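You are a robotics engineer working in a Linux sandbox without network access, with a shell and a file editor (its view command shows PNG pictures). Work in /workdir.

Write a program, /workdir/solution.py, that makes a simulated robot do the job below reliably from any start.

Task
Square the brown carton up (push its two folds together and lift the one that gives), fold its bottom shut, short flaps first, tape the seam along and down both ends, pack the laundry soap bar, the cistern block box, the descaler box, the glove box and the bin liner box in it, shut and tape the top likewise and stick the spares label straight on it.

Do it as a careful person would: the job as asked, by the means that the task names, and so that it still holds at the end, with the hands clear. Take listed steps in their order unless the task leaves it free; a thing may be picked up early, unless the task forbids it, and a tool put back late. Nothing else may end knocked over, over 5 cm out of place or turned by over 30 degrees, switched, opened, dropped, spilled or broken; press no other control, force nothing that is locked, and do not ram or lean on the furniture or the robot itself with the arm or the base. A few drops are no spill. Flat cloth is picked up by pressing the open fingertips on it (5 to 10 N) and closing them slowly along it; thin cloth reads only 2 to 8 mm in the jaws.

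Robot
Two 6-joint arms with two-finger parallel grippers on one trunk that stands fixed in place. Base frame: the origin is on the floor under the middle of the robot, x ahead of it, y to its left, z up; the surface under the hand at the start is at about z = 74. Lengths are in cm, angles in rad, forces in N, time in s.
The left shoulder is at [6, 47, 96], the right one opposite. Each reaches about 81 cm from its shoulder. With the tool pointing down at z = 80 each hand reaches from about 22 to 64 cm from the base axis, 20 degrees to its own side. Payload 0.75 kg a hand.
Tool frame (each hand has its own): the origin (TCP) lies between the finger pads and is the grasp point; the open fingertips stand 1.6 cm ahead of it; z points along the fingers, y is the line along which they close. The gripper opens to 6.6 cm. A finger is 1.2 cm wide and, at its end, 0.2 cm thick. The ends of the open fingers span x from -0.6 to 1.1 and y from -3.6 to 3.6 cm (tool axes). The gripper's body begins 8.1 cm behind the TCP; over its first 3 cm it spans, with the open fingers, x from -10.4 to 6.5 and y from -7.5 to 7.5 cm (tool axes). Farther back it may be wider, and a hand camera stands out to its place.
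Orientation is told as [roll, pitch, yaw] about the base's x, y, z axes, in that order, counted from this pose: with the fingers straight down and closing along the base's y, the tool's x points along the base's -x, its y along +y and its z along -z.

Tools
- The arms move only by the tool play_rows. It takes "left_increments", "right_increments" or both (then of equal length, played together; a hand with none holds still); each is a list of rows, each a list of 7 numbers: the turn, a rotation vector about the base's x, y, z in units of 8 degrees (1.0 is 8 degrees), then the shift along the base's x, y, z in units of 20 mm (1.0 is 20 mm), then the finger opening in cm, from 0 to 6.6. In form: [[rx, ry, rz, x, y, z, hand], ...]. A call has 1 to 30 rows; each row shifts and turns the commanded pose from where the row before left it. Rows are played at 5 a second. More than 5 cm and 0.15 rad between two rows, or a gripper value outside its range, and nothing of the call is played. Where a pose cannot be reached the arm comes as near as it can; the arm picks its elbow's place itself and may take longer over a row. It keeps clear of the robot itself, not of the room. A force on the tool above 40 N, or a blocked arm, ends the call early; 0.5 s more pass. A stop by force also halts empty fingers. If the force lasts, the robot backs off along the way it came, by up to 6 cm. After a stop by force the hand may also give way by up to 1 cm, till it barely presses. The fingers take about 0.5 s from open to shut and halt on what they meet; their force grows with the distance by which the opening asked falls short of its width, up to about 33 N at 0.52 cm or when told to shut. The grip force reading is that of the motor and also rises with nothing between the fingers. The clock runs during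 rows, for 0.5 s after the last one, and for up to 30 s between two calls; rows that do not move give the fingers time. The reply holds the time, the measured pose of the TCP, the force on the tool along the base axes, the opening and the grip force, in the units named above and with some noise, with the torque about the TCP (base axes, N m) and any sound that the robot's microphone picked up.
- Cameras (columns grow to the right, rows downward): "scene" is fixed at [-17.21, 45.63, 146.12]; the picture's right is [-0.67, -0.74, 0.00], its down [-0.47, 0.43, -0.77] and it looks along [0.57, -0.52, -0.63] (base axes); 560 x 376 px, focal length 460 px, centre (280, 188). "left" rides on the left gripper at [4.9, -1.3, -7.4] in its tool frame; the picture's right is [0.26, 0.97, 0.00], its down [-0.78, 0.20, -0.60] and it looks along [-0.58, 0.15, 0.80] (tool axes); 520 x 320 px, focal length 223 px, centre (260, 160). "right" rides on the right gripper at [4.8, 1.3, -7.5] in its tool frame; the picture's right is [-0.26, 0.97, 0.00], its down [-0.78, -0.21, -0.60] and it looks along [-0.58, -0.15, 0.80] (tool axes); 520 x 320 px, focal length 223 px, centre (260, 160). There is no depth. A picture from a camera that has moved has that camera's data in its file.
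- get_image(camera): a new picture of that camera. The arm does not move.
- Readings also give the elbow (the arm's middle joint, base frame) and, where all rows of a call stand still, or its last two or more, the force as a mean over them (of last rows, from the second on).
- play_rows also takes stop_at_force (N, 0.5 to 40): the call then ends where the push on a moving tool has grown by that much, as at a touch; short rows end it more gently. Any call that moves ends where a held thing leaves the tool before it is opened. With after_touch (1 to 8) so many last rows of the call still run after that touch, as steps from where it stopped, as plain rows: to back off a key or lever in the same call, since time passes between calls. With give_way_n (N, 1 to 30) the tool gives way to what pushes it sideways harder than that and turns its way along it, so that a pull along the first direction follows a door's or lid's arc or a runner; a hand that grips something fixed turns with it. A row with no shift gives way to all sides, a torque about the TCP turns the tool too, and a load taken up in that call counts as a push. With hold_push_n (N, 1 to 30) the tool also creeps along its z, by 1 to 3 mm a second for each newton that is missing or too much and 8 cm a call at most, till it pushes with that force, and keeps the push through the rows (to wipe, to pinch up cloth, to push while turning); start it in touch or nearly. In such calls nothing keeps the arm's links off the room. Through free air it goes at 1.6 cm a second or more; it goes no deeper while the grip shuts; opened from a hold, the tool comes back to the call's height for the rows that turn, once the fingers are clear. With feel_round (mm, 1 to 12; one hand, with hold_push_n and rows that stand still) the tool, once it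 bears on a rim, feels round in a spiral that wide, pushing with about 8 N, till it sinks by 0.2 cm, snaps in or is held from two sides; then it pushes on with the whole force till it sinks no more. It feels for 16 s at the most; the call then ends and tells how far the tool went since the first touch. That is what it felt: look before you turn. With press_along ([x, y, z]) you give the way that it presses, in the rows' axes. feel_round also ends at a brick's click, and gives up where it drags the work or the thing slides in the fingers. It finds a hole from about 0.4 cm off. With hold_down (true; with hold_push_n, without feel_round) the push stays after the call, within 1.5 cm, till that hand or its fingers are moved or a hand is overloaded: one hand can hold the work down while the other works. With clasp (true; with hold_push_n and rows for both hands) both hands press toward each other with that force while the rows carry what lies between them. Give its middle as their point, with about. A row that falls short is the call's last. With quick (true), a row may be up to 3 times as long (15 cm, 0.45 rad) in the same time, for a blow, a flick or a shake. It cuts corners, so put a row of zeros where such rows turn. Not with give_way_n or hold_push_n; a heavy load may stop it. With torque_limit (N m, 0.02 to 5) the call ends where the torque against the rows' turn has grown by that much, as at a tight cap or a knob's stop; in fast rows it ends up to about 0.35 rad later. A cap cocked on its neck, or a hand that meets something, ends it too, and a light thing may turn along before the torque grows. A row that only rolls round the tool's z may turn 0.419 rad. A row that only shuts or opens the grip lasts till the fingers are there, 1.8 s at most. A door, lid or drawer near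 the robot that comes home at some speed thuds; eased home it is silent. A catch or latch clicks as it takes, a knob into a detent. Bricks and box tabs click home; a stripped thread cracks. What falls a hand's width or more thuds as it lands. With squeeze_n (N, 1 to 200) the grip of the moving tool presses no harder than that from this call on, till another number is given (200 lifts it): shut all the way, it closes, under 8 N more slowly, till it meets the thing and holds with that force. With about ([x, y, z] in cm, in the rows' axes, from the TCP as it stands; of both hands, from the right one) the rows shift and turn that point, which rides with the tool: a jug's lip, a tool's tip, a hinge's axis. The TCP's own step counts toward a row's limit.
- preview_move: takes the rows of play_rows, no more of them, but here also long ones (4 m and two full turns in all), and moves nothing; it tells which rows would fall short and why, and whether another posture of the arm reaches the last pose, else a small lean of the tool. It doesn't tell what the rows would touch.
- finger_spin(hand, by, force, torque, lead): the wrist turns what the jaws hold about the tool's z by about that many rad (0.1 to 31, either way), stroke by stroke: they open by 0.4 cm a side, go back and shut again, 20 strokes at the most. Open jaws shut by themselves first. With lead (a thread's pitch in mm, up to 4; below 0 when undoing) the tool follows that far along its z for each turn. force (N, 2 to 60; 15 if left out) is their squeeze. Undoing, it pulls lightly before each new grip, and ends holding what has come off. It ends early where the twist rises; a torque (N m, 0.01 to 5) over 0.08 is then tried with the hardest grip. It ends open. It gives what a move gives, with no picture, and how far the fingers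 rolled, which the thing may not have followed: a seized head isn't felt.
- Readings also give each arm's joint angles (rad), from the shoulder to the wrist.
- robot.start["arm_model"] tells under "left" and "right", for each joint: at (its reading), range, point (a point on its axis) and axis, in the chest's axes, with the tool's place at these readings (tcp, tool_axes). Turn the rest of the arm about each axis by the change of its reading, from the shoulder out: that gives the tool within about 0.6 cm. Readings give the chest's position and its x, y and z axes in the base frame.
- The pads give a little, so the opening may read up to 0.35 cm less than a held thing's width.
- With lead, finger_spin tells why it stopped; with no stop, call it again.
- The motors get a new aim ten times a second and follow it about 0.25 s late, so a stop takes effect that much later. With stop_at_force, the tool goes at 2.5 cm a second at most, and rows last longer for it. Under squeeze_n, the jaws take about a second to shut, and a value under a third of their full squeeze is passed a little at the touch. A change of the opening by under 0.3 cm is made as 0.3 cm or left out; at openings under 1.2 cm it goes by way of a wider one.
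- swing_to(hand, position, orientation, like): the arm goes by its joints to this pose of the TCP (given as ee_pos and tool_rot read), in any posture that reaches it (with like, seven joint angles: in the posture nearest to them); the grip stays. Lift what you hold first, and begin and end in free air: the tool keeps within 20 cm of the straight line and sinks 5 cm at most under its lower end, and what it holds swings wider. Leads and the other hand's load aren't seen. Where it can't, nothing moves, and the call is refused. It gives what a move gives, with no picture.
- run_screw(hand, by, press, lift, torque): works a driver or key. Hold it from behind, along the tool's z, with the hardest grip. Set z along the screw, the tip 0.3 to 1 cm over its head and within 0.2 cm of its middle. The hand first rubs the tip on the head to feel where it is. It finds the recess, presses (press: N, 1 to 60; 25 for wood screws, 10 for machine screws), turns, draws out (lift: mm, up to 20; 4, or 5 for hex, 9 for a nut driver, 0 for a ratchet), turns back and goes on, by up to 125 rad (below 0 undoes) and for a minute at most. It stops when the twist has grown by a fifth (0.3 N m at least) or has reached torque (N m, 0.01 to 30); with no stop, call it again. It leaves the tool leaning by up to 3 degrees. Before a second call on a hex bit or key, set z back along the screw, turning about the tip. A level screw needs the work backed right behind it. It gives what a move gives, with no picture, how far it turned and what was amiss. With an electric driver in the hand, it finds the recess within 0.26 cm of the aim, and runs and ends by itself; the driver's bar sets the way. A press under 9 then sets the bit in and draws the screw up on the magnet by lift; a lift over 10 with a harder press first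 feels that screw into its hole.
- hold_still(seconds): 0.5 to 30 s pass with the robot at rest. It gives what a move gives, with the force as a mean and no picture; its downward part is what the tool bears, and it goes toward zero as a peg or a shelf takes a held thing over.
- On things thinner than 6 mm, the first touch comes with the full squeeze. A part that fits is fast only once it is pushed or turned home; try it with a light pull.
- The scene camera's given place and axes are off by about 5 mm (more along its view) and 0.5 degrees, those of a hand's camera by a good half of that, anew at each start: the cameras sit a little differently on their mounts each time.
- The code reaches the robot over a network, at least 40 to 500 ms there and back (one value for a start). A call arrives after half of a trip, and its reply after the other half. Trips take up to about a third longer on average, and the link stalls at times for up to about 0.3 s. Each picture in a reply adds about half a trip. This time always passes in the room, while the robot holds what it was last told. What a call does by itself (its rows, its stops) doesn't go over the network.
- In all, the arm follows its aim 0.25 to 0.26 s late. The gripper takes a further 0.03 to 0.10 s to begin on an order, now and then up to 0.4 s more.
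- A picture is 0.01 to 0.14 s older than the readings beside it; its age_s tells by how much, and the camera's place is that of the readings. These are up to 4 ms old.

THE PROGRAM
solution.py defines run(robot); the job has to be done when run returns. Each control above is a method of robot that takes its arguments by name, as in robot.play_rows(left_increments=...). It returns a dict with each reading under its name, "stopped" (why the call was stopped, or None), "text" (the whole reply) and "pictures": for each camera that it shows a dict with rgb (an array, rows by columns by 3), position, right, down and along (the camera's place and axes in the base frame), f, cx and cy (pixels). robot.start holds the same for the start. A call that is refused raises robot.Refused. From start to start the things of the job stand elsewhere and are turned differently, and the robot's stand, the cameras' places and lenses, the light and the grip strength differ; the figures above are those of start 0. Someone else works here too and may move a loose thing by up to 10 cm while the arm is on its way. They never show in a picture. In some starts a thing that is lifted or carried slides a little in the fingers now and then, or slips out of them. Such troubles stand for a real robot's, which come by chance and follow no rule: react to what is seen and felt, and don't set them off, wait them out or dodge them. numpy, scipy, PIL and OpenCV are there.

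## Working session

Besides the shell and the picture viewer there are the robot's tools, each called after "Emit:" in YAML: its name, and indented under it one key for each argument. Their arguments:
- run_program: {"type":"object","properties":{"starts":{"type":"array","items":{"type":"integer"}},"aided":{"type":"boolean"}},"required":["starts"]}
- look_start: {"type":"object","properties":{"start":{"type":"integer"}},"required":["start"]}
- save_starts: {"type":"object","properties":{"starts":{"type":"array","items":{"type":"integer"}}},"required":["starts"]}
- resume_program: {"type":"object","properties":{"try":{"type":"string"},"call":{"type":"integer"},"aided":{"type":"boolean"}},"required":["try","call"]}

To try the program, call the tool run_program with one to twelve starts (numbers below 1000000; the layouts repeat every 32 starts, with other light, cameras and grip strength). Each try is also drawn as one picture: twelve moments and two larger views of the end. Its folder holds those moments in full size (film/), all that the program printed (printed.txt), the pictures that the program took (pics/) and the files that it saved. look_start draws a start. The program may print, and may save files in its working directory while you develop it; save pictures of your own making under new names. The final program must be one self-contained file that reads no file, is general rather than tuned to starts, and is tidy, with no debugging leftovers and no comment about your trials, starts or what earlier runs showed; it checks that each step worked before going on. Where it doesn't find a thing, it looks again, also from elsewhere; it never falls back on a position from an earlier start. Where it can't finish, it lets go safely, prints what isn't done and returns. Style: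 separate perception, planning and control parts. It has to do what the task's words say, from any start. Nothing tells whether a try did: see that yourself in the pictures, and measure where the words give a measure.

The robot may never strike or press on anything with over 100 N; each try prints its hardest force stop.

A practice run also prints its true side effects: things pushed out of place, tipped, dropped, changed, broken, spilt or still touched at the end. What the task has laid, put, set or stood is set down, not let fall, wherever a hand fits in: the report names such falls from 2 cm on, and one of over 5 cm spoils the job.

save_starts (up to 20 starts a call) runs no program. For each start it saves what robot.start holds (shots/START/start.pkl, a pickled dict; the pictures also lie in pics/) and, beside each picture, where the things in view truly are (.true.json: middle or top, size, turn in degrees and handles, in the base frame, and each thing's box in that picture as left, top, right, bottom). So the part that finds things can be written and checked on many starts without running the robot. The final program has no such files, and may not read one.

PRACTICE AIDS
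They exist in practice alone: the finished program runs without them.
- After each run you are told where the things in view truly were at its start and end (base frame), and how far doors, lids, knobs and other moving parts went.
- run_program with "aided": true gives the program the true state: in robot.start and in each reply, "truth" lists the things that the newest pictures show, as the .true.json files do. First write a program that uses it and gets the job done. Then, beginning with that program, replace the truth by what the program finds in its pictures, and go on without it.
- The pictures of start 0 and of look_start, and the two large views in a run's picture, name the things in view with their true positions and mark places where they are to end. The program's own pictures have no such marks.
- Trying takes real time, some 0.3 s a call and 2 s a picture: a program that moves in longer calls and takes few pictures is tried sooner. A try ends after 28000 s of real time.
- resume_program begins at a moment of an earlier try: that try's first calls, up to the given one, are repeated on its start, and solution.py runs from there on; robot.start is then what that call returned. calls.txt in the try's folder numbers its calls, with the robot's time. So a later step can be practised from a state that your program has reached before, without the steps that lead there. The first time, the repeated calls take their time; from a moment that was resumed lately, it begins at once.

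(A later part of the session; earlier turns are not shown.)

```bash
cd /workdir && cat src/b_things.py; cat src/dev.py | sed -n 1,129p
```

```text
# ======================================================================
# Perception: things, found by laying their coloured shapes over the pictures
# ======================================================================

TABLE = 74.0
PLATFORM = span((-30, -65, 76.8), (17.7, 65, 83))
CARD, RED, TEAL = Colour(34, 11, 0.2), Colour(2, 12, 0.25), Colour(190, 14, 0.09)
COLOURED, BLACK = Colour(0, 180, 0.13), Colour(0, -1, 0)

Item = namedtuple("Item", "size hand colour")
ITEMS = {"laundry soap bar": Item((9.5, 5.2, 3.4), "left", Colour(54, 11, 0.33)),
         "cistern block box": Item((9.8, 5.0, 3.0), "left", Colour(220, 16, 0.22)),
         "descaler box": Item((8.2, 4.4, 3.6), "left", Colour(145, 25, 0.17)),
         "glove box": Item((10.5, 5.0, 3.8), "right", Colour(332, 18, 0.15)),
         "bin liner box": Item((11.0, 4.4, 4.0), "right", Colour(268, 22, 0.15))}
FLAT, CARTON, GUN, LABEL, FEEDER, LEAFLET = "flat carton", "carton", "tape gun", "label", "label feeder", "leaflet"
HALF_LENGTH, HALF_WIDTH, WALL, FLAP = 12.2, 8.7, 10.6, 8.3
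UPRIGHT = 15
FLAT_SIZE = vec(40.7, 27.7, 1.0)
LABEL_LENGTH, LABEL_WIDTH, FEEDER_HEIGHT = 11.4, 7.6, 7.5


def corners(low, high):
    return np.array(list(product(*zip(low, high))), float)


def grid(frame, xs, ys):
    return frame.out(np.stack(np.meshgrid(xs, ys, [0.0], indexing="ij"), -1)[:, :, 0])


def table_colour(views):
    """What the grey table looks like to one camera."""
    points = grid(upright(0, 0, TABLE, 0), np.arange(24, 56), np.arange(-64, 56))
    seen = np.vstack([view.sample(view.rgb, points).reshape(-1, 3) for view in views])
    seen = seen[seen.min(1) > 0]
    return np.median(seen[seen[:, 2] >= 0.8 * np.percentile(seen[:, 2], 92)], axis=0)


class Fit:
    """A shape laid over some views. shape(eye, *values) gives, by colour, the convex outlines seen from the eye."""

    def __init__(self, shape, views, values):
        self.shape, self.views, self.values = shape, views, vec(*values)
        self.pixels = np.concatenate([view.covered(*part) for view in views for part in shape(view.p, *values).items()])
        self.score = self.pixels.sum()

    @property
    def support(self):
        """The share of the shape's visible pixels that have its colour; low if hardly any are visible."""
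        return np.count_nonzero(self.pixels > 0.2) / (np.count_nonzero(np.abs(self.pixels) > 0.2) + 60)

    def refined(self, steps, fineness=0.05):
        steps = vec(*steps)
        found = optimize.minimize(lambda u: -Fit(self.shape, self.views, self.values + u * steps).score, 0 * steps,
                                  method="Nelder-Mead", options={"initial_simplex": np.eye(len(steps) + 1, len(steps)),
                                                                 "xatol": fineness, "fatol": np.inf})
        return Fit(self.shape, self.views, self.values + found.x * steps)


def best_fit(shape, views, guesses, steps, keep=4):
    def score(fit):
        return fit.score
    rough = sorted((Fit(shape, views, guess) for guess in guesses), key=score)[-keep:]
    return max((fit.refined(steps, 0.15) for fit in rough), key=score).refined(-0.5 * vec(*steps))


def steepness(view, points):
    return (view.p - points)[..., 2] / np.linalg.norm(view.p - points, axis=-1)


def survey_map(views, colour, height):
    """A grid at some height over the table, and each view's vote for a colour at its points."""
    points = grid(upright(0, 0, TABLE + height, 0), np.arange(12, 84, 0.5), np.arange(-84, 72, 0.5))
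    return points, np.array([view.sample(view.evidence(colour), points) * steepness(view, points) ** 3 for view in views])


def patch(views, colour, height, width):
    """Where the views agree on a patch of some colour and width at some height over the table."""
    points, votes = survey_map(views, colour, height)
    share = np.maximum(votes, 0).sum(0) / (np.abs(votes).sum(0) + 1)
    middle, around = (ndimage.gaussian_filter(share, size * width, mode="constant") for size in (0.6, 2.4))
    return points.reshape(-1, 3)[np.argmax(middle - 2 * around)]


def from_above(views, place):
    """The views that look down on a place most steeply."""
    least = 0.7 * max(steepness(view, place) for view in views)
    return [view for view in views if steepness(view, place) > least]


def item_shape(item, eye, frame, saturation=0.08):
    """A small box is coloured but for a band along its top and one of its ends. Glare may make it pale."""
    half, colour = vec(*item.size) / 2, item.colour._replace(saturation=saturation)
    faces = [(Z, (-1, -0.45, 1), (1, 1, 1)), (X, (1, -1, -1), (1, 1, 1)),
             (Y, (-1, 1, -1), (1, 1, 1)), (-Y, (-1, -1, -1), (1, -1, 1))]
    return {colour: [frame.out(half * corners(low, high)) for normal, low, high in faces if frame.into(eye) / half @ normal > 1]}


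def find_item(name, views):
    def lying(x, y, yaw):
        return Block((x, y, TABLE + item.size[2] / 2), rot(Z, yaw), item.size)
    item = ITEMS[name]
    place = patch(views, item.colour, item.size[2], 5)
    guesses = [(*upright(*place, yaw).out(-0.5 * Y)[:2], yaw) for yaw in range(0, 360, 30)]
    fit = best_fit(lambda eye, *values: item_shape(item, eye, lying(*values)), from_above(views, place), guesses, (1, 1, 8), 8)
    vivid = Fit(lambda eye: item_shape(item, eye, lying(*fit.values), item.colour.saturation), fit.views, ())
    return lying(*fit.values) if fit.support > 0.45 and vivid.support > 0.2 else None


def area_inside(carton, colour, view):
    """How many square cm of a colour a view shows in the open carton."""
    points = grid(carton, np.arange(-HALF_LENGTH, HALF_LENGTH, 0.5), np.arange(-HALF_WIDTH, HALF_WIDTH, 0.5)) - 1.5 * Z
    return np.count_nonzero(view.sample(view.evidence(colour), points) > 0.2) / 4


def find_flat(views):
    """The flat carton's frame on the table. Its x points from the fold with the short wall on top to the other one."""
    outline = corners(FLAT_SIZE * (-0.5, -0.5, 0), FLAT_SIZE * (0.5, 0.5, 0.9))
    place = patch(views, CARD, 1, 25)
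    views, guesses = from_above(views, place), [(*place[:2], yaw) for yaw in range(0, 180, 15)]
    fit = best_fit(lambda eye, x, y, yaw: {CARD: [upright(x, y, TABLE, yaw).out(outline)]}, views, guesses, (1, 1, 3), 2)
    x, y, yaw = fit.values

    def slits(frame):
        """How much darker than its surroundings the card is where the slits between the flaps would be."""
        points = grid(frame, np.arange(-6.5, -0.4, 0.1), np.r_[-12:-6, 7:13]) + 1.3 * Z
        lines = np.hstack([view.sample(view.hsv[..., 2], points)[:, view.sample(view.evidence(CARD), points[::60]).min(0) > 0]
                           for view in views])
        return np.sum(1 - lines.min(0) / np.median(lines, axis=0)) / (lines.shape[1] + 1)
    return max((upright(x, y, TABLE, yaw + turn) for turn in (0, 180)), key=slits) if fit.support > 0.85 else None


# The gun's frame: origin where the handle begins, x toward the roller, y toward the roll, z up as it lies.
GUN_HEIGHT, HUB = 2.9, vec(5.7, 2.7, 2.5)
CIRCLE = np.array([(cosd(a), sind(a), 0) for a in range(0, 360, 20)])
HANDLE = corners((-13.1, -1.05, -1.2), (-0.1, 1.05, 1.2))


def gun_shape(eye, gun):
    """The red handle and hub. From below, a grey plate hides all but the end of the one and the edge of the other."""
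    handle, hub = HANDLE, HUB + 3.6 * CIRCLE
    if gun.into(eye)[2] < 0:
        handle, hub = np.minimum(handle, (-5, 9, 9)), hub[hub[:, 1] > 3.5] * (1, 1, -1)
    return {RED: [gun.out(handle), gun.out(hub)]}


def find_gun(views):
    """The gun on the table, whichever side is up."""
    def fitted(lie, reddest, support):
        def lying(x, y, yaw):
            return Frame((x, y, TABLE + GUN_HEIGHT), rot(Z, yaw) @ lie)
        guesses = [(*lying(*place[:2], yaw).out(-part)[:2], yaw) for yaw in range(0, 360, 8) for part in reddest]
        fit = best_fit(lambda eye, *values: gun_shape(eye, lying(*values)), from_above(views, place), guesses, (0.8, 0.8, 4))
        return lying(*fit.values) if fit.support > support else None
    place = patch(views, RED, GUN_HEIGHT + HUB[2], 7)
    return fitted(np.eye(3), [HUB], 0.75) or fitted(rot(Y, -4) @ rot(X, 180), [HUB, HUB + 2 * Y, -5 * X, -8 * X], 0.6)


def label_shape(label, ground):
    """The teal band at the end of the label to which its x points, and a margin of what the label lies on."""
    end, side = LABEL_LENGTH / 2, LABEL_WIDTH / 2
    parts = {TEAL: [((end - 2.3, -side, 0), (end, side, 0))],
             ground: [((-2, way * side, 0), (end, way * (side + 1.6), 0)) for way in (1, -1)]
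             + [((end, -side, 0), (end + 2, side, 0))]}
    return {colour: [label.out(corners(*ends)) for ends in outlines] for colour, outlines in parts.items()}


def band_shape(eye, label):
    return {TEAL: label_shape(label, BLACK)[TEAL]}


def find_label(views, height=FEEDER_HEIGHT, ground=BLACK):
    def lying(x, y, yaw):
        return upright(*vec(x, y, TABLE + height) - rot(Z, yaw) @ X * (LABEL_LENGTH / 2 - 1.15), yaw)
    place = patch(views, TEAL, height, 3)
    views, guesses = from_above(views, place), [(*place[:2], yaw) for yaw in range(-72, 73, 12)]
    label = lying(*best_fit(lambda eye, *values: label_shape(lying(*values), ground), views, guesses, (0.8, 0.8, 4)).values)
    return label if Fit(lambda eye: band_shape(eye, label), views, ()).support > 0.3 else None


SHAPES = {GUN: gun_shape, LABEL: lambda eye, label: label_shape(label, BLACK),
          **{name: partial(item_shape, item) for name, item in ITEMS.items()}}


def find_near(shape, frame, views):
    """Where exactly a thing lies, if it still lies about at a frame."""
    fit = best_fit(lambda eye, *values: shape(eye, frame.moved(*values)), views, [(0, 0, 0)], (0.8, 0.8, 4))
    found = frame.moved(*fit.values)
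    return found if fit.support > 0.5 and alike(frame, found, 1.3, 7) else None


def slid(held, swivel, x=0.0, z=0.0, roll=0.0):
    """A frame in the tool's frame after it has moved between the pads. To roll, it has to prise them apart."""
    R = rot(Z, roll) @ rot(Y, swivel)
    return Frame(vec(x, 0, z) + Z - R @ Z, R).frame(held)


def find_held(shape, tool, held, views, support, steps=(4, 0.5, 0.5)):
    """Where a thing lies in the tool's frame that lay at `held` in it."""
    guesses = [(angle, 0, 0, 0)[:len(steps)] for angle in (-30, -15, 0, 15, 30)]
    fit = best_fit(lambda eye, *values: shape(eye, tool.frame(slid(held, *values))), views, guesses, steps, 2)
    return slid(held, *fit.refined(steps).values) if fit.support > support else None


def find_leaflet(spots):
    """The leaning sheet on which most of the spots beyond the things lie, as a thick block."""
    spots = spots[span((50, -70, TABLE + 3), (98, 40, TABLE + 30)).distance(spots) < 0]

    def on_sheet(R):
        depths = spots @ R[:, 0]
        counts, edges = np.histogram(depths, np.arange(-60, 120, 0.5))
        return spots[np.abs(depths - edges[np.convolve(counts, (1, 1)).argmax()]) < 0.5] @ R
    R = max((rot(Z, yaw) @ rot(Y, lean) for yaw in range(-40, 41) for lean in range(20, 41, 2)), key=lambda R: len(on_sheet(R)))
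    if len(on_sheet(R)) < 40:
        return None
    low, high = np.percentile(on_sheet(R), (1.5, 98.5), axis=0) + ((0, -7, -6), (10, 3, 1))
    return Block(R @ (low + high) / 2, R, high - low)


def find_table(views):
    """The space over the grey table top."""
    points, votes = survey_map(views, COLOURED, 0)
    grey = points[votes.sum(0) < -0.7 * np.abs(votes).sum(0) - 0.05]

    def edge(inward, low, high):
        counts, places = np.histogram(grey @ inward, np.arange(low, high, 0.5) + 0.25)
        return places[np.convolve(counts, (1, 1, 1, -1, -1, -1), "valid").argmax() + 3]
    return span((edge(X, 14, 38), edge(Y, -90, -58), 0), (100, -edge(-Y, -78, -44), 2 * TABLE))


class Carton(Frame):
    """The erected carton: the middle of its walls, with x along the long ones and z toward the flaps to be worked on.

    `flaps` are the angles by which the near, far, right and left one are folded in;
    `skirt` is how far open flaps stand out at the other end.
    """

    def __init__(self, p, R, skirt, flaps=(0, 0, 0, 0), shear=0.0):
        super().__init__(p, R)
        self.skirt, self.flaps, self.shear = skirt, vec(*flaps), shear
        self.rim, self.across = Frame(self.out(WALL / 2 * Z), R), rot(Z, shear) @ Y

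    def outlines(self):
        along, across = (HALF_LENGTH + 0.15) * X, (HALF_WIDTH + 0.15) * self.across
        parts = [corners((-1, -1, -WALL - self.skirt), (1, 1, 0.2)) @ (along, across, Z)]
        for middle, half, angle in zip((-along, along, -across, across), (across, across, along, along), self.flaps):
            flap = (FLAP + 0.2) * (Z * cosd(angle) - unit(middle) * sind(angle))
            parts.append(corners((1, -0.97, 0), (1, 0.97, 1)) @ (middle, half, flap))
        return [self.rim.out(part) for part in parts]

    @property
    def bulk(self):
        points = self.into(np.vstack(self.outlines()))
        return self.block(span(points.min(0), points.max(0)))


def varied(carton, x, y, yaw, shear, *long_flaps):
    """The carton moved, sheared and with its long flaps turned. Any flap that is folded in keeps it nearly square."""
    play = 3 if carton.skirt < 1 or carton.flaps[0] > UPRIGHT else 40
    flaps = (*carton.flaps[:2], *np.minimum(long_flaps or carton.flaps[2:], 90))
    return Carton(carton.p + (x, y, 0), rot(Z, yaw) @ carton.R, carton.skirt, flaps, np.clip(shear, -play, play))


def floor_ignored(view, near_edge):
    """The wooden floor, which shows before the table's near edge, looks like card."""
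    pixels = np.dstack(np.indices(view.rgb.shape[:2])[::-1])
    past_edge = view.rays(pixels) @ np.cross(vec(near_edge + 1, 0, TABLE) - view.p, Y) > 0
    other = copy(view)
    other.known = {CARD: np.minimum(view.evidence(CARD), past_edge)}
    return other


def find_carton(guesses, views):
    """The carton, standing on the same side as the one of some guesses that fits best."""
    def rough(guess):
        places = [(x, y, 0, guess.shear) for x, y in product((-8, 0, 8), repeat=2)]
        return best_fit(lambda eye, *values: {CARD: varied(guess, *values).outlines()}, views, places, (2, 2, 5, 5), 2)
    fit, guess = max(((rough(guess), guess) for guess in guesses), key=lambda pair: pair[0].score)
    fit = Fit(fit.shape, views, (*fit.values, *guess.flaps[2:])).refined((0.5, 0.5, 2, 3, -6, -6))
    return varied(guess, *fit.values) if fit.support > 0.8 else None


class World:
    """What is known of the table, and a frame for each thing that stands on it."""

    BULK = {GUN: [span((-13.3, -1.1, -1.2), (0, 1.1, 1.2)), span((0, -2.7, -2.9), (11.1, 8.1, 2.9)),
                  span((11, -4.5, -2.9), (17.4, 0, 2.9))],
            FEEDER: [span((-3.4, -6, -FEEDER_HEIGHT), (8.4, 6, 0))],
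            LABEL: [span((-LABEL_LENGTH / 2, -LABEL_WIDTH / 2, -0.3), (0, LABEL_WIDTH / 2, 0.1))],
            FLAT: [span(FLAT_SIZE * (-0.5, -0.5, 0), FLAT_SIZE * (0.5, 0.5, 1.3))]}

    def __init__(self):
        self.table = None
        self.things = {"unseen things": span((15, -80, 60), (90, 80, 84)), "unseen leaflet": span((60, -55, 60), (90, 12, 102))}

    def bulk(self, name, frame=None):
        frame = frame or self.things[name]
        if name in self.BULK:
            return [frame.block(part) for part in self.BULK[name]]
        return [frame.bulk if name == CARTON else frame]

    def obstacles(self, ignore=()):
        return [PLATFORM] + [block for name in self.things if name not in ignore for block in self.bulk(name)]

    def on_table(self, points, margin):
        return self.table.distance(points).max() < -margin

    @property
    def near_edge(self):
        return self.table.p[0] - self.table.size[0] / 2

# ---- dev ----
import builtins, pickle, time, sys, io, base64, zlib, functools
np.set_printoptions(precision=2,suppress=True,linewidth=200)
_L=open('log.txt','w')
def print(*a): builtins.print(*[round(float(x),2) if isinstance(x,(float,np.floating)) else x for x in a],file=_L,flush=True)
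def dbg(*a): print('   .',_spy.n,*a)
_S=open('replies.pkl','wb'); _K=open('states.pkl','wb'); _F=open('fits.pkl','wb')
class _P(pickle.Pickler):
    def persistent_id(s,o):
        if isinstance(o,type) and o.__module__==Frame.__module__: return o.__name__
        if isinstance(o,Spy): return '_spy'
class _U(pickle.Unpickler):
    def persistent_load(s,n): return globals()[n]
def _dumps(o): f=io.BytesIO(); _P(f).dump(o); return zlib.compress(f.getvalue(),1)
View.__getstate__=lambda v:{**v.__dict__,'known':{},'hsv':None,'rgb':None}
View.__copy__=lambda v:(o:=object.__new__(View),o.__dict__.update(v.__dict__))[0]
class Spy:
    def __init__(s,r):
        global _spy; _spy=s; s.r=r; s.start=r.start; s.Refused=r.Refused; s.T={}; s.n=FROM; s.np=0; s.job=None; s.note(r.start)
    def save(s): pickle.dump((s.n,_dumps((s.job,s.T))),_K); _K.flush()
    def note(s,o):
        s.new={t['name']:dict(t,n=s.n) for t in o.get('truth') or []}; s.T.update(s.new)
        pickle.dump({k:v for k,v in o.items() if k!='pictures'},_S); _S.flush()
    def __getattr__(s,k):
        def f(**kw):
            try: o=getattr(s.r,k)(**kw)
            except s.Refused as e: print('  ! refused',s.n,k,str(e)[:150]); raise
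            s.n+=1; s.note(o); s.np+=k=='get_image'
            if k!='get_image':
                e=[l[:200] for l in o['text'].split('\n') if l and not l.startswith(('left_','right_','chest','clock','left joints','right joints','stops so')) and 'squeeze' not in l and set(l.replace(',','').split())-{'heard:','rip','snap'}]
                if e: print('  !',s.n,e)
            return o
        return f
def pic(*cams):
    return [_spy.job.eyes.view(c) for c in cams or ('scene',)]
def fr(f): return None if f is None else f'({f.p[0]:.1f} {f.p[1]:.1f} {f.yaw:.0f})'
def true_of(name):
    T=_spy.T
    if name in ITEMS and name in T: return upright(*T[name]['centre'],T[name]['yaw'])
    if name==FLAT: t=T['brown carton inside']; R=rot(Z,t['yaw']); return Frame(vec(*t['top'][:2],74)+R@vec(8.5,4.8,0),R)
    if name==GUN and 'red tape gun' in T: g=T['red tape gun']; R=rot(Z,g['yaw'])@rot(X,180*(g['tilt']>170)); return Frame(g['handles'][0]+R@vec(7.25,0,0),R)
    if name==LABEL and 'spares label' in T: t=T['spares label']; return upright(*t['centre'],t['yaw']+90)
def err(name,f):
    t=true_of(name)
    return '' if t is None or f is None else f'e({f.p[0]-t.p[0]:.1f} {f.p[1]-t.p[1]:.1f} {wrap(f.yaw-t.yaw):.0f})'
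def hinges():
    return ' '.join(''.join(w[0] for w in n.split()[2:4])+f"{t['now']:.0f}" for n,t in sorted(_spy.T.items(),key=lambda a:a[0].split()[3:]+a[0].split()) if 'now' in t and abs(t['now'])>2.5 and 'right wall' not in n and 'back wall' not in n)
def carton_true():
    g=lambda n:_spy.T.get('brown carton'+n); P=[p for p in ((g(''),g(' back wall')),(g(' left wall'),g(' right wall'))) if None not in p]
    if P: a,b=max(P,key=lambda p:min(p[0]['n'],p[1]['n'])); return (vec(*a['centre'])+b['centre'])/2
def _wrap(cls,name,before=None,after=None):
    f=getattr(cls,name) if cls else globals()[name]
    @functools.wraps(f)
    def g(*a,**k):
        if before: before(*a,**k)
        o=f(*a,**k)
        if after: after(o,*a,**k)
        return o
    setattr(cls,name,g) if cls else globals().__setitem__(name,g)
def _step(name):
    def before(s,*a,**k): _spy.save(); print(_spy.n,name,*[x[:7] if isinstance(x,str) else x for x in a if isinstance(x,(str,int,float,np.number))])
    _wrap(Job,name,before)
for _n in STEPS:
    if hasattr(Job,_n): _step(_n)
def _rec(kind,*data): pickle.dump((_spy.n,kind,_dumps((data,_spy.T,_spy.job.eyes.white))),_F); _F.flush()
_wrap(Body,'picture',after=lambda v,*a:setattr(v,'k',_spy.np))
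def _found(o,s,name,*a,**k):
    t=true_of(name)
    if t is not None and not alike(Frame((*o.p[:2],t.p[2]),o.R),t,.8,3) or VERB or name==FLAT: print('   f',_spy.n,name[:7],fr(o),err(name,o))
_wrap(Eyes,'find',after=_found)
def _finder(name,f):
    def g(views):
        o=f(views); _rec(name,views,o)
        if o is None: print('   none',_spy.n,name,len(views))
        return o
    return g
Eyes.FINDERS={n:_finder(n,f) for n,f in Eyes.FINDERS.items()}
_wrap(Eyes,'survey',after=lambda o,s:print('  ','edge',round(s.world.near_edge,1),*[n[:3]+fr(f)+err(n,f) for n,f in s.world.things.items() if n not in (FEEDER,*ITEMS)]))
def _carton(o,guess,views):
    _rec('carton',views,o,guess); t=carton_true()
    print('   c',_spy.n,len(views),*(('none',t) if o is None else (fr(footing(o)),f'sh{o.shear:.0f}',o.flaps.round().astype(int),'' if t is None else f'e{(o.p-t).round(1)} y{_spy.T["brown carton"]["yaw"]}')),hinges())
_wrap(None,'find_carton',after=_carton)
def _held(o,shape,tool,held,views,*a):
    _rec('held',views,o,tool,held)
    if o is None or not alike(o,held,1.,8) or VERB: print('   h',_spy.n,o and ((o.p-held.p).round(1),round(np.degrees(to_rotvec(o.R@held.R.T)[1]))))
_wrap(None,'find_held',after=_held)
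_wrap(Job,'roll',after=lambda o,s,rim,k:print('   r',_spy.n,k[-1][0],o,'snap'*s.body.heard.count('snap'),rim.into(s.arm['right'].at.out(s.arm['right'].contact)).round(1),true_roller().round(1)))
def _near(o,shape,frame,views):
    n=next((k for k,f in SHAPES.items() if f is shape),'?'); _rec('near '+n,views,o,frame); t=true_of(n)
    if o is None or t is not None and not alike(Frame((*o.p[:2],t.p[2]),o.R),t,.7,3) or VERB: print('   g',_spy.n,n[:7],err(n,frame),'->',o and err(n,o))
_wrap(None,'find_near',after=_near)
def _wf(o,s,k,**kw): k[-1].squeeze>=3 and print('   w',_spy.n,f"{k[-1].opening} a{o:.2f} h{_spy.T['brown carton left wall']['now']}",*[f"{a.give[2]:.2f}" for a in s.arm.values()])
_wrap(Job,'work_folds',after=_wf)
_fl=find_label
def find_label(views,*a):
    o=_fl(views,*a); _rec('stuck',views,o); print('   L',fr(o),err(LABEL,o)); return o
def inside():
    F=upright(*carton_true()[:2],74,wrap(_spy.T['brown carton']['yaw'],180))
    return ' '.join(f"{n[:3]}{F.into(t['centre']).round(1)}{wrap(t['yaw']-F.yaw,180):.0f}"+(f"t{t['tilt']}" if t['tilt'] else '') for n,t in _spy.T.items() if n in ITEMS and np.abs(F.into(t['centre'])[:2]).max()<12)
_wrap(Job,'pack',after=lambda *a:print('   in',inside()))
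_wrap(None,'area_inside',after=lambda o,c,col,v:(_rec('inside',[v],c),2<o<15 and print('   none? area',_spy.n,o)))
def _tails(o,s):
    c=s.world.things[CARTON]; V=sum((s.eyes.tour('right',end_poses(c.rim,e),1) for e in (1,-1)),[]); _rec('tails',V,c)
_wrap(Job,'return_gun',after=_tails)
def job(robot):
    r=Spy(robot)
    r.job=N=Job(r)
    if STATE:
        r.job,r.T=_U(io.BytesIO(zlib.decompress(base64.b64decode(STATE)))).load(); O=r.job
        for o,n in ((O,N),(O.body,N.body),(O.eyes,N.eyes),(O.world,N.world),*((O.arm[h],N.arm[h]) for h in HANDS)): o.__dict__={**n.__dict__,**o.__dict__}
    return r.job
def true_rim():
    T=_spy.T; f,b=T['brown carton'],T['brown carton back wall']; return upright(*(vec(*f['centre'])+b['centre'])/2+5.3*Z,wrap(f['yaw'],180))
def true_roller():
    rim=true_rim(); t=_spy.T['red tape gun']; c,h=vec(*t['centre']),vec(*t['handles'][0]); n=-rim.R[:,1]
    u=rot(n,-np.degrees(np.arctan2(1.8,9.3)))@unit(c-h); n=unit(n-u*(n@u)); return rim.into(Frame(h+7.25*u,np.column_stack([u,np.cross(n,u),n])).out(ROLLER))
def true_gun():
    rim=true_rim(); t=_spy.T['red tape gun']; c,h=vec(*t['centre']),vec(*t['handles'][0]); n=-rim.R[:,1]
    u=rot(n,-np.degrees(np.arctan2(1.8,9.3)))@unit(c-h); n=unit(n-u*(n@u)); return Frame(h+7.25*u,np.column_stack([u,np.cross(n,u),n]))
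def gun_state():
    a=_spy.job.arm['right']; g=_spy.T['red tape gun']; h,c=a.at.into(g['handles'][0]),a.at.into(g['centre']); d=c-h
    return f"h{h.round(1)} sw{15-np.degrees(np.arctan2(d[2],d[0])):.0f} pry{np.degrees(np.arcsin(d[1]/np.linalg.norm(d)))+11:.1f} o{a.opening} F{a.force.round()}"
def true_lean():
    g=true_gun(); return np.degrees(np.arcsin(g.R[:,0]@true_rim().R[:,0]))
def piece(J,rim,hold,a,b,share=0.6):
    stroke,along=taping_path(rim,J.gun_held,[a,b]),rim.R[:,0]; P=[np.clip(p.push@along,-6,6) for p in stroke]
    J.body.heard=''; J.body.follow({'right':stroke,'left':[hold._replace(push=hold.push-share*p*along-0.5*abs(p)*Z) for p in P]})
    print('  ',_spy.n,b.height,b.push_along,round(b.cant),repr(J.body.heard),rim.into(J.arm['right'].at.out(slid(J.gun_held,b.swivel,roll=b.cant).out(ROLLER))).round(1),true_roller().round(1),f'L{true_lean():.0f}',gun_state(),rim.into(true_rim().p).round(1))
```

```bash
cd /workdir && sed -n 1,308p src/a_geometry.py; cat dev/all; cat dev/s; cat dev/S.py
```

```text
"""Erect a flat carton, tape its bottom, pack it, tape its top and label it.

Parts, in order: geometry, arm model, perception, planning, control, the job.
Lengths are in cm, angles in degrees unless they are joint angles.
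"""
from collections import namedtuple
from contextlib import suppress
from copy import copy
from functools import partial
from itertools import product

import cv2
import numpy as np
from scipy import ndimage, optimize, sparse
from scipy.sparse import csgraph
from scipy.spatial import KDTree
from scipy.spatial.distance import cdist
from scipy.spatial.transform import Rotation

# ======================================================================
# Geometry
# ======================================================================

X, Y, Z = np.eye(3)
DOWN = np.diag([-1.0, 1.0, -1.0])
HANDS = ("left", "right")
SIDE = {"left": Y, "right": -Y}
OTHER = {"left": "right", "right": "left"}
OPEN = 6.6
TIP = 1.6

Pose = namedtuple("Pose", "p R grip push", defaults=[np.zeros(3)])


class Failure(Exception):
    """A step of the job could not be done."""


class Setback(Failure):
    """A step did not work, but may if it is tried again."""


def vec(*values):
    return np.array(values, float)


def unit(v):
    return np.asarray(v, float) / np.linalg.norm(v)


def sind(a):
    return np.sin(np.radians(a))


def cosd(a):
    return np.cos(np.radians(a))


def heading(v):
    return np.degrees(np.arctan2(v[1], v[0]))


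def wrap(angle, period=360.0):
    return (angle + period / 2) % period - period / 2


def from_rotvec(w):
    return cv2.Rodrigues(np.asarray(w, float))[0]


def to_rotvec(R):
    return Rotation.from_matrix(R).as_rotvec()


def rot(axis, angle):
    return from_rotvec(unit(axis) * np.radians(angle))


def tool_axes(z, x):
    """Tool orientation with the fingers along z and the camera's side toward x."""
    z = unit(z)
    x = unit(x - z * (x @ z))
    return np.column_stack([x, np.cross(z, x), z])


def shifted(pose, by, grip=None):
    return Pose(pose.p + by, pose.R, pose.grip if grip is None else grip)


def line(a, b, step=1.5, turn=0.08):
    """Poses from a (left out) to b."""
    w = to_rotvec(b.R @ a.R.T)
    n = int(np.ceil(max(np.linalg.norm(b.p - a.p) / step, np.linalg.norm(w) / turn,
                        np.linalg.norm(b.push - a.push) / 4, 1e-6)))
    return [Pose(a.p + (b.p - a.p) * t, from_rotvec(w * t) @ a.R, b.grip, a.push + (b.push - a.push) * t)
            for t in np.arange(1, n + 1) / n]


def descent(pose, height):
    return [shifted(pose, height * Z)] + line(shifted(pose, height * Z), pose)


def advance(pose, distance=8):
    """Up to a pose along the fingers, so that the hand's camera sees where they go."""
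    start = shifted(pose, -distance * pose.R[:, 2])
    return [start] + line(start, pose)


def sweep(pose_at, keys, step=1.0, turn=0.08):
    """Poses of pose_at(*key) as its arguments run evenly through the keys."""
    path = [pose_at(*keys[0])]
    for a, b in zip(keys, keys[1:]):
        a, b = vec(*a), vec(*b)
        middle, end = pose_at(*(a + b) / 2), pose_at(*b)
        n = len(line(path[-1], middle, step, turn)) + len(line(middle, end, step, turn))
        path += [pose_at(*(a + (b - a) * t)) for t in np.arange(1, n + 1) / n]
    return path


def sweep_both(pose_at, keys, step=1.0, turn=0.08):
    """The same for both hands, in step; pose_at takes the hand first."""
    keys = np.array(keys, float)
    even = [keys[0]]
    for a, b in zip(keys, keys[1:]):
        n = max(len(sweep(partial(pose_at, hand), (a, b), step, turn)) for hand in HANDS)
        even += list(np.linspace(a, b, n)[1:])
    return {hand: [pose_at(hand, *key) for key in even] for hand in HANDS}


def gauss_newton(residuals, values, step=1e-3):
    """One step toward the least sum of squares."""
    now = residuals(values)
    slopes = np.column_stack([(residuals(values + d) - now) / step for d in np.eye(len(values)) * step])
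    return values - np.linalg.lstsq(slopes, now, rcond=None)[0]


class Frame:
    """A place and three axes."""

    def __init__(self, p, R):
        self.p, self.R = np.asarray(p, float), np.asarray(R, float)

    @property
    def yaw(self):
        return heading(self.R[:, 0])

    def out(self, points):
        return np.asarray(points, float) @ self.R.T + self.p

    def into(self, points):
        return (np.asarray(points, float) - self.p) @ self.R

    @property
    def inverse(self):
        return Frame(-self.p @ self.R, self.R.T)

    def moved(self, x, y, yaw):
        other = copy(self)
        other.p, other.R = self.p + (x, y, 0), rot(Z, yaw) @ self.R
        return other

    def frame(self, local):
        return Frame(self.out(local.p), self.R @ local.R)

    def block(self, local):
        return Block(self.out(local.p), self.R @ local.R, local.size)

    def pose(self, local):
        return Pose(self.out(local.p), self.R @ local.R, local.grip, self.R @ local.push)


def alike(a, b, distance, angle):
    """Whether two frames differ by less than a distance and an angle."""
    return np.linalg.norm(a.p - b.p) < distance and np.linalg.norm(to_rotvec(a.R @ b.R.T)) < np.radians(angle)


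def regripped(path, held, seen):
    """A path made for a thing at `held` in the tool's frame, changed for that thing lying at `seen`."""
    change = held.frame(seen.inverse)
    return [pose._replace(p=pose.p + pose.R @ change.p, R=pose.R @ change.R) for pose in path]


def upright(x, y, z, yaw):
    return Frame((x, y, z), rot(Z, yaw))


class Block(Frame):
    """A box, given by its middle, axes and size."""

    def __init__(self, p, R, size):
        super().__init__(p, R)
        self.size = np.asarray(size, float)

    def distance(self, points):
        d = np.abs(self.into(points)) - self.size / 2
        return np.linalg.norm(np.maximum(d, 0), axis=-1) + np.minimum(d.max(axis=-1), 0)

    def surface(self, spacing=2.5):
        ticks = [np.linspace(-1, 1, int(np.ceil(s / spacing)) + 1) for s in self.size]
        grid = np.stack(np.meshgrid(*ticks), -1).reshape(-1, 3)
        return self.out(grid[np.abs(grid).max(1) == 1] * self.size / 2)


def span(low, high):
    """The upright block between two corners."""
    low, high = vec(*low), vec(*high)
    return Block((low + high) / 2, np.eye(3), high - low)


# ======================================================================
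# Arm model
# ======================================================================

UPPER_ARM, FOREARM, HAND_LENGTH, ELBOW_OFFSET = 30.58, 30.0, 20.0, 0.196
REACH = 59.4
JOINT_LOW = vec(-3.0, -1.75, 0.1, -2.92, -1.74, -2.92)
JOINT_HIGH = vec(3.0, 1.18, 3.0, 2.92, 2.11, 2.92)
FRICTION_LAG = np.radians([0.17, 0.56, 0.45, 0.2, 0.22, 0.18])
GRAVITY_SAG = np.radians([0.0, 0.92, 0.8, 1.0, 1.05, 0.0]) / 50
STIFFNESS = 100 * vec(43, 265, 227, 78, 37, 10.4)
FLANGE = np.array([[0.0, 0, 1], [0, 1, 0], [-1, 0, 0]])

GRIPPER_BODY = np.vstack([span(low, high).surface() for low, high in (
    ((-2.5, -7.5, -9.9), (2.5, 7.5, -7.4)),
    ((4.5, -2.5, -8.8), (6.5, 2.5, -6.6)),
    ((-11.5, -2.3, -14.2), (-6.5, 2.3, -10.1)),
    ((-3.5, -3.5, -22.4), (3.5, 3.5, -9.9)))])
FINGER = np.array([(s * w, y, TIP - d) for s in (-1, 1) for d, w, t in (
    (0, 0.5, 0.2), (1.5, 1.0, 0.9), (3, 1.5, 1.6), (5, 2.1, 2.5), (7, 2.5, 2.5)) for y in (0, t)])


def gripper_points(grip):
    finger = FINGER + Y * grip / 2
    return np.vstack([finger, finger * (1, -1, 1), GRIPPER_BODY])


def shoulder(hand):
    return vec(6, 0, 96) + 47 * SIDE[hand]


def forward(hand, q):
    """TCP, tool axes, and each joint's point and axis."""
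    sign = -SIDE[hand][1]
    waist = from_rotvec(Z * sign * q[0])
    fore = waist @ from_rotvec(Y * (q[1] + q[2] - np.pi / 2))
    rolled = fore @ from_rotvec(X * sign * q[3])
    R = rolled @ from_rotvec(Y * q[4]) @ from_rotvec(X * sign * q[5]) @ FLANGE
    base = shoulder(hand)
    elbow = base + waist @ from_rotvec(Y * (q[1] + ELBOW_OFFSET)) @ Z * UPPER_ARM
    wrist = elbow + fore[:, 0] * FOREARM
    points = np.array([base, base, elbow, wrist, wrist, wrist])
    axes = np.array([sign * Z, waist[:, 1], waist[:, 1], sign * fore[:, 0], rolled[:, 1], sign * R[:, 2]])
    return wrist + HAND_LENGTH * R[:, 2], R, points, axes


def postures(hand, pose):
    """All joint angles that reach the pose."""
    sign = -SIDE[hand][1]
    w = pose.p - HAND_LENGTH * pose.R[:, 2] - shoulder(hand)
    dist = np.linalg.norm(w)
    if not 12 < dist < REACH:
        return []
    waist, rise = np.arctan2(w[1], w[0]), np.arcsin(w[2] / dist)
    at_shoulder = np.arccos((UPPER_ARM ** 2 + dist ** 2 - FOREARM ** 2) / (2 * UPPER_ARM * dist))
    pitch = np.arccos((FOREARM ** 2 + dist ** 2 - UPPER_ARM ** 2) / (2 * FOREARM * dist)) - rise
    lift = np.pi / 2 - rise - at_shoulder - ELBOW_OFFSET
    W = (from_rotvec(Z * waist) @ from_rotvec(Y * pitch)).T @ pose.R @ FLANGE.T
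    found = [vec(sign * waist, lift, pitch + np.pi / 2 - lift,
                 sign * np.arctan2(f * W[1, 0], -f * W[2, 0]),
                 f * np.arccos(np.clip(W[0, 0], -1, 1)),
                 sign * np.arctan2(f * W[0, 1], f * W[0, 2])) for f in (1, -1)]
    return [q for q in found if (q > JOINT_LOW).all() and (q < JOINT_HIGH).all()]


def track(hand, path, q):
    """Joint angles along a path that begins near q; None if the arm cannot follow it."""
    joints = []
    for pose in path:
        near = [n for n in postures(hand, pose) if np.abs(n - q).max() < 0.7]
        if not near:
            return None
        q = near[0]
        joints.append(q)
    return joints


def loose_track(hand, points, q):
    """Joint angles that take the TCP through some points. The tool turns where the wrist would else come straight or to an end."""
    joints = []
    for p in points:
        near = [n for n in postures(hand, Pose(p, forward(hand, q)[1], 0))
                if np.abs(n - q).max() < 0.3 and abs(n[4]) > min(0.25, abs(q[4]))]
        stiff = gauss_newton(lambda arm: forward(hand, np.r_[arm, q[3:]])[0] - p, q[:3])
        q = near[0] if near else np.r_[np.clip(stiff, q[:3] - 0.15, q[:3] + 0.15), q[3:]]
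        joints.append(q)
    return joints


def entries(hand, path):
    """The postures at the path's first pose from which all of it can be followed."""
    return [q for q in postures(hand, path[0]) if track(hand, path, q)]


def ease(hand, path):
    """How far (rad) the best way of following a path stays from the joints' ends and from a straight wrist."""
    runs = [np.array(run) for q in postures(hand, path[0]) if (run := track(hand, path, q))]
    return max((min((run - JOINT_LOW).min(), (JOINT_HIGH - run).min(), np.abs(run[:, 4]).min()) for run in runs),
               default=-1.0)
#!/bin/bash
# all [RUN CALL STEP]: the whole job with retries
cd /workdir; dev/b $1 $2 <<F
def run(robot):
    J=job(robot)
    for k,(n,s) in enumerate(J.steps()):
        if k>=${3:-0} and k<${4:-99}: _spy.save(); print(_spy.n,'STEP',k); J.attempt(s)
    print('DONE')
F
#!/usr/bin/env python3
"""s RUN [n] : notable lines and the tail of each start's log"""
import sys,glob,re
n=int(sys.argv[2]) if len(sys.argv)>2 else 3
for d in sorted(glob.glob(f'/workdir/runs/{sys.argv[1]}*'),key=lambda d:int(d.split('start')[1])):
    L=open(d+'/log.txt').read().split('\n')[:-1]; print('==',d.split('/')[-1],' '.join(open(d+'/calls.txt').readlines()[-1].split()[:2])); step=''
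    for i,l in enumerate(L):
        if 'STEP' in l: step=l.replace(' STEP ','/S')
        big=(m:=re.search(r' e\[(.*?)\]',l)) and max(abs(float(x)) for x in m[1].split())>1.0
        if l.startswith(('  !','Try','EXC','   g','   f','   h','   none')) or 'none' in l or big or (i>=len(L)-n and L[-1]!='DONE') or l=='DONE':
            l=re.sub(r'the force on the tool |; the commanded pose.*?(?=["\')]+[\].)])| \(the readings are from after the stop\)|np.float64|array|\(.g., \d+\), |\(.run., \d+\), |\(.attempt., \d+\), ','',l).replace('bb90 fb90 lb90 rb90','B')
            print(step,l.strip()[:230]); step=''
import glob,pickle,time,sys,json,os
exec(''.join(open(f).read() for f in sorted(glob.glob('/workdir/src/[a-f]*_*.py'))))
np.set_printoptions(precision=2,suppress=True,linewidth=200)
def things(n):
    T={}
    for c in ('left','right','scene'): T.update({t['name']:t for t in json.load(open(f'/workdir/shots/{n}/pics/000_{c}.true.json'))['things']})
    return T
def flat_of(n):
    t=things(n)['brown carton inside']; R=rot(Z,t['yaw']); return Frame(vec(*t['top'][:2],74)+R@vec(8.5,4.8,0),R)
def replies(run):
    f=open(sorted(glob.glob(f'/workdir/runs/{run}*'))[-1]+'/replies.pkl','rb'); Rs=[]
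    try:
        while 1: Rs.append({**(Rs[-1] if Rs else {}),**pickle.load(f)})
    except EOFError: return Rs
def cal10():
    C=Calibration(); C.offset={'right':np.radians([-.99,-.12,.15,3.49,-.5,-.76]),'left':np.radians([-1.54,-.11,-.39,4.38,2.31,-3.63])}; C.foot={'right':vec(-.09,-.36,.03),'left':vec(.37,.17,-.05)}; return C
def run_view(run,name,C=None):
    from PIL import Image
    f=sorted(glob.glob(f'/workdir/runs/{run}*'))[-1]+'/pics/'+name; j=json.load(open(f+'.json')); j['rgb']=np.array(Image.open(f+'.png').convert('RGB')); cam=name.split('_')[1]; q=None
    if cam!='scene':
        def d(r):
            R=Rotation.from_euler('xyz',r[cam+'_tool_rot']).as_matrix()@DOWN; return np.linalg.norm(R@camera_mount(cam).p+r[cam+'_ee_pos']-j['position'])
        q=np.delete(min(replies(run),key=d)[cam+'_joint angles'],2)
    v=View(cam,j,q); return C.correct(v) if C else v
def rectify(v,o,u,w,nu,nw,s=20):
    g=np.mgrid[0:nw*s,0:nu*s]/s; P=o+g[1][...,None]*u+g[0][...,None]*w; m=v.project(P).astype(np.float32); return cv2.remap(v.rgb,m[...,0],m[...,1],cv2.INTER_LINEAR)
def show(ims,cols=3,sc=1,names=None):
    sys.path.insert(0,'/workdir/dev'); from mont import mont; from PIL import Image
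    mont([Image.fromarray(np.ascontiguousarray(i)) for i in ims],'/workdir/v/a.png',cols,sc,names or ['']*len(ims))
COL={'laundry soap bar':(230,200,0),'cistern block box':(0,80,220),'descaler box':(0,160,60),'glove box':(240,100,160),'bin liner box':(130,60,190),'label feeder':(60,60,60),'spares label':(170,170,170),'red tape gun':(220,0,0)}
def blocks_of(n):
    T=things(n); B={k:Block(t['centre'],rot(Z,t['yaw']),t['size']) for k,t in T.items() if 'tilt' in t and 'brown carton' not in k}
    if 'label feeder' not in B and 'spares label' in B: l=B['spares label']; B['label feeder']=Block(l.out((0,2.5,-3.75)),l.R,(12,11.8,7.5))
    return B
def top_map(B,s=3):
    im=np.full((70*s,130*s,3),255,np.uint8); px=lambda P:np.round(np.c_[(55-P[:,1])*s,(85-P[:,0])*s]).astype(np.int32)
    for x in range(20,85,10): cv2.line(im,(0,(85-x)*s),(130*s,(85-x)*s),(225,225,225) if x!=40 else (190,190,190))
    for y in range(-70,55,10): cv2.line(im,((55-y)*s,0),((55-y)*s,70*s),(225,225,225) if y else (190,190,190))
    for k,b in B.items():
        P=px(b.out(np.array([(1,1,0),(1,-1,0),(-1,-1,0),(-1,1,0)])*b.size/2))
        cv2.fillPoly(im,[P],COL[k]) if k in COL else cv2.polylines(im,[P],True,(150,90,30) if 'flat' in k else (0,0,0))
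    return im,px
class W0:
    table=74
    def __init__(s,n): s.things=blocks_of(n)
def start_views(n):
    s=pickle.load(open(f'/workdir/shots/{n}/start.pkl','rb'))
    return {c:View(c,p,None if c=='scene' else np.delete(s[c+'_joint angles'],2)) for c,p in s['pictures'].items()}
def survey(s):
    """calibrated survey views, truth, calibration, track points"""
    f=sorted(glob.glob(f'/workdir/runs/*_start{s}/views.pkl'))[-1]; D,T=pickle.load(open(f,'rb')); V=[View(n,p,q) for n,q,p in D]
    hid={h:finger_mask([v for v in V if v.name==h]) for h in HANDS}
    if not os.path.exists(f+'.cal'):
        t=time.time(); C,n,tr,miss=calibrate(V,hid); print(s,n,'t',round(time.time()-t,1),'median miss',np.median(miss).round(2),np.bincount(tr.owner[miss<1]))
        for h in HANDS: print('  ',h,np.degrees(C.offset[h]),C.foot[h],C.mount[h].p)
        pickle.dump(({k:(m.p,m.R) for k,m in C.mount.items()},C.foot,C.offset,tr.points[np.unique(tr.track[miss<1])]),open(f+'.cal','wb'))
    m,foot,off,pts=pickle.load(open(f+'.cal','rb')); C=Calibration(); C.mount={k:Frame(*a) for k,a in m.items()}; C.foot,C.offset=foot,off
    for v in V: v.hidden=hid.get(v.name)
    return [C.correct(v) for v in V],T,C,pts
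SURV=sorted({int(f.split('start')[1].split('/')[0]) for f in glob.glob('/workdir/runs/*/views.pkl')})
def balanced(V):
    W={c:table_colour([v for v in V if v.name==c]) for c in {v.name for v in V}}
    return [v.balance(W[v.name]) for v in V]
def true_frames(T):
    F={n:Block(T[n]['centre'],rot(Z,T[n]['yaw']),T[n]['size']) for n in ITEMS}
    t=T['brown carton inside']; R=rot(Z,t['yaw']); F['flat']=Frame(vec(*t['top'][:2],74)+R@vec(8.5,4.8,0),R)
    t=T['red tape gun']; R=rot(Z,t['yaw']); F['gun']=Frame(t['handles'][0]+R@vec(7.25,0,0),R)
    t=T['spares label']; F['label']=upright(*t['centre'],t['yaw']+90); return F
def overlay(fit,views=None,col=(0,0,255)):
    ims=[]
    for v in views or fit.views:
        im=v.rgb.copy()
        for c,O in fit.shape(v.p,*fit.values).items():
            for o in O:
                if v.into(o)[:,2].min()>1: cv2.polylines(im,[cv2.convexHull(np.int32(16*v.project(o)))],True,col,1,cv2.LINE_AA,4)
        ims.append(im if v.name=='scene' else im[::-1,::-1])
    return ims
def world_of(n):
    d=pickle.load(open('/workdir/dev/lay.pkl','rb'))[n]; w=World(); g=list(d['gun']); g[3]=g[3] if abs(g[3])<25 else 8
    L=upright(*d['leaf'][:2],74,d['leaf'][2]).frame(Frame((-10,0,0),rot(Y,30))).block(span((0,-23,-1),(10,23,31)))
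    w.things={FLAT:upright(*d['flat']),GUN:upright(*g),LEAFLET:L,FEEDER:upright(*d['label']),LABEL:upright(*d['label']),**{k:Block(c,rot(Z,y),ITEMS[k].size) for k,(c,y) in d['items'].items()}}
    ys=[f.p[1] for f in w.things.values()]; w.table=span((29.5 if n in (13,14,16,18) else 24.8 if n in (0,2,3,5,6,15,19,22,23,29) else 20,min(ys)-9,0),(100,max(max(ys)+6,48),148)); return w
def world_map(w,extra=(),s=3):
    im=np.full((75*s,135*s,3),255,np.uint8); px=lambda P:np.round(np.c_[(58-P[:,1])*s,(85-P[:,0])*s]).astype(np.int32)
    for P,c in extra:
        for p in px(P[P[:,2]<78.5]): cv2.circle(im,p.tolist(),0,c)
    for k in w.things:
        for b in w.bulk(k):
            H=cv2.convexHull(px(b.surface(50))); cv2.fillPoly(im,[H],COL[k]) if k in COL else cv2.polylines(im,[H],True,(150,90,30) if k==FLAT else (200,0,0) if k==GUN else (0,0,0))
    return im
def why(w,x): return f'[f{x.freedom:.2f} h{x.headroom:.1f} '+' '.join(f'{k[:7]}{x.gap(B):.1f}' for k,B in [('plat',[PLATFORM])]+[(k,w.bulk(k)) for k in w.things if k not in x.ignore] if x.gap(B)<1.3)+']'
def hh(hand,path,other,opose):
    """least gap between two arms"""
    qo=max(postures(other,opose),key=lambda q:q[4]); c,r=body_balls(other,qo,opose.grip); g=[]
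    for q0 in entries(hand,path):
        g.append(round(min((cdist(a,c)-r-b[:,None]).min() for a,b in (body_balls(hand,q,p.grip) for q,p in zip(track(hand,path,q0),path))),1))
    return g
import io,zlib
class _U(pickle.Unpickler):
    def persistent_load(s,n): return globals().get(n)
def rundir(run): return sorted(glob.glob(f'/workdir/runs/{run}*'))[-1]
def fits(run,kind=None,ns=None):
    """(n,kind,data,T)"""
    from PIL import Image
    d=rundir(run); P=sorted([x for x in glob.glob(d+'/pics/*.png') if '/000_' not in x],key=lambda x:int(os.path.basename(x).split('_')[0])); f=open(d+'/fits.pkl','rb'); g=[l for l in open(d+'/calls.txt')][-(len(replies(run))-1):]; P=P[-sum('get_image' in l for l in g):]
    try:
        while 1:
            n,k,b=pickle.load(f)
            if (kind and not (k in kind if not isinstance(kind,str) else k.startswith(kind))) or (ns and n not in ns): continue
            data,T,W=_U(io.BytesIO(zlib.decompress(b))).load()
            for v in data[0]:
                assert v.name in P[v.k-1],(v.name,P[v.k-1]); v.rgb=np.array(Image.open(P[v.k-1]).convert('RGB')); v.balance(W[v.name])
            yield n,k,data,T
    except EOFError: pass
def state(run,k):
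    f=open(rundir(run)+'/states.pkl','rb')
    while 1:
        n,s=pickle.load(f)
        if n==k: return _U(io.BytesIO(zlib.decompress(s))).load()
def ev(v,c):
    e=np.dstack([np.uint8(127+127*v.evidence(c))]*3); return e if v.name=='scene' else e[::-1,::-1]
def tape_map(V,T,s=8):
    """unrolled strip: near wall | top | far wall, from the best view of each"""
    f,b=T['brown carton'],T['brown carton back wall']; rim=upright(*(vec(*f['centre'])+b['centre'])/2+5.5*Z,wrap(f['yaw'],180)); ims=[]
    for o,u,n,L in (((-12.35,6,-10),Z,-X,10),((-12.5,6,0),X,Z,25),((12.35,6,0),-Z,X,10)):
        c=rim.out(vec(*o)+u*L/2-6*Y); v=max(V,key=lambda v:unit(v.p-c)@(rim.R@n)); ims+=[rectify(v,rim.out(o),rim.R@u,-rim.R[:,1],L,12,s),np.zeros((12*s,2,3),np.uint8)]
    return np.hstack(ims)
```

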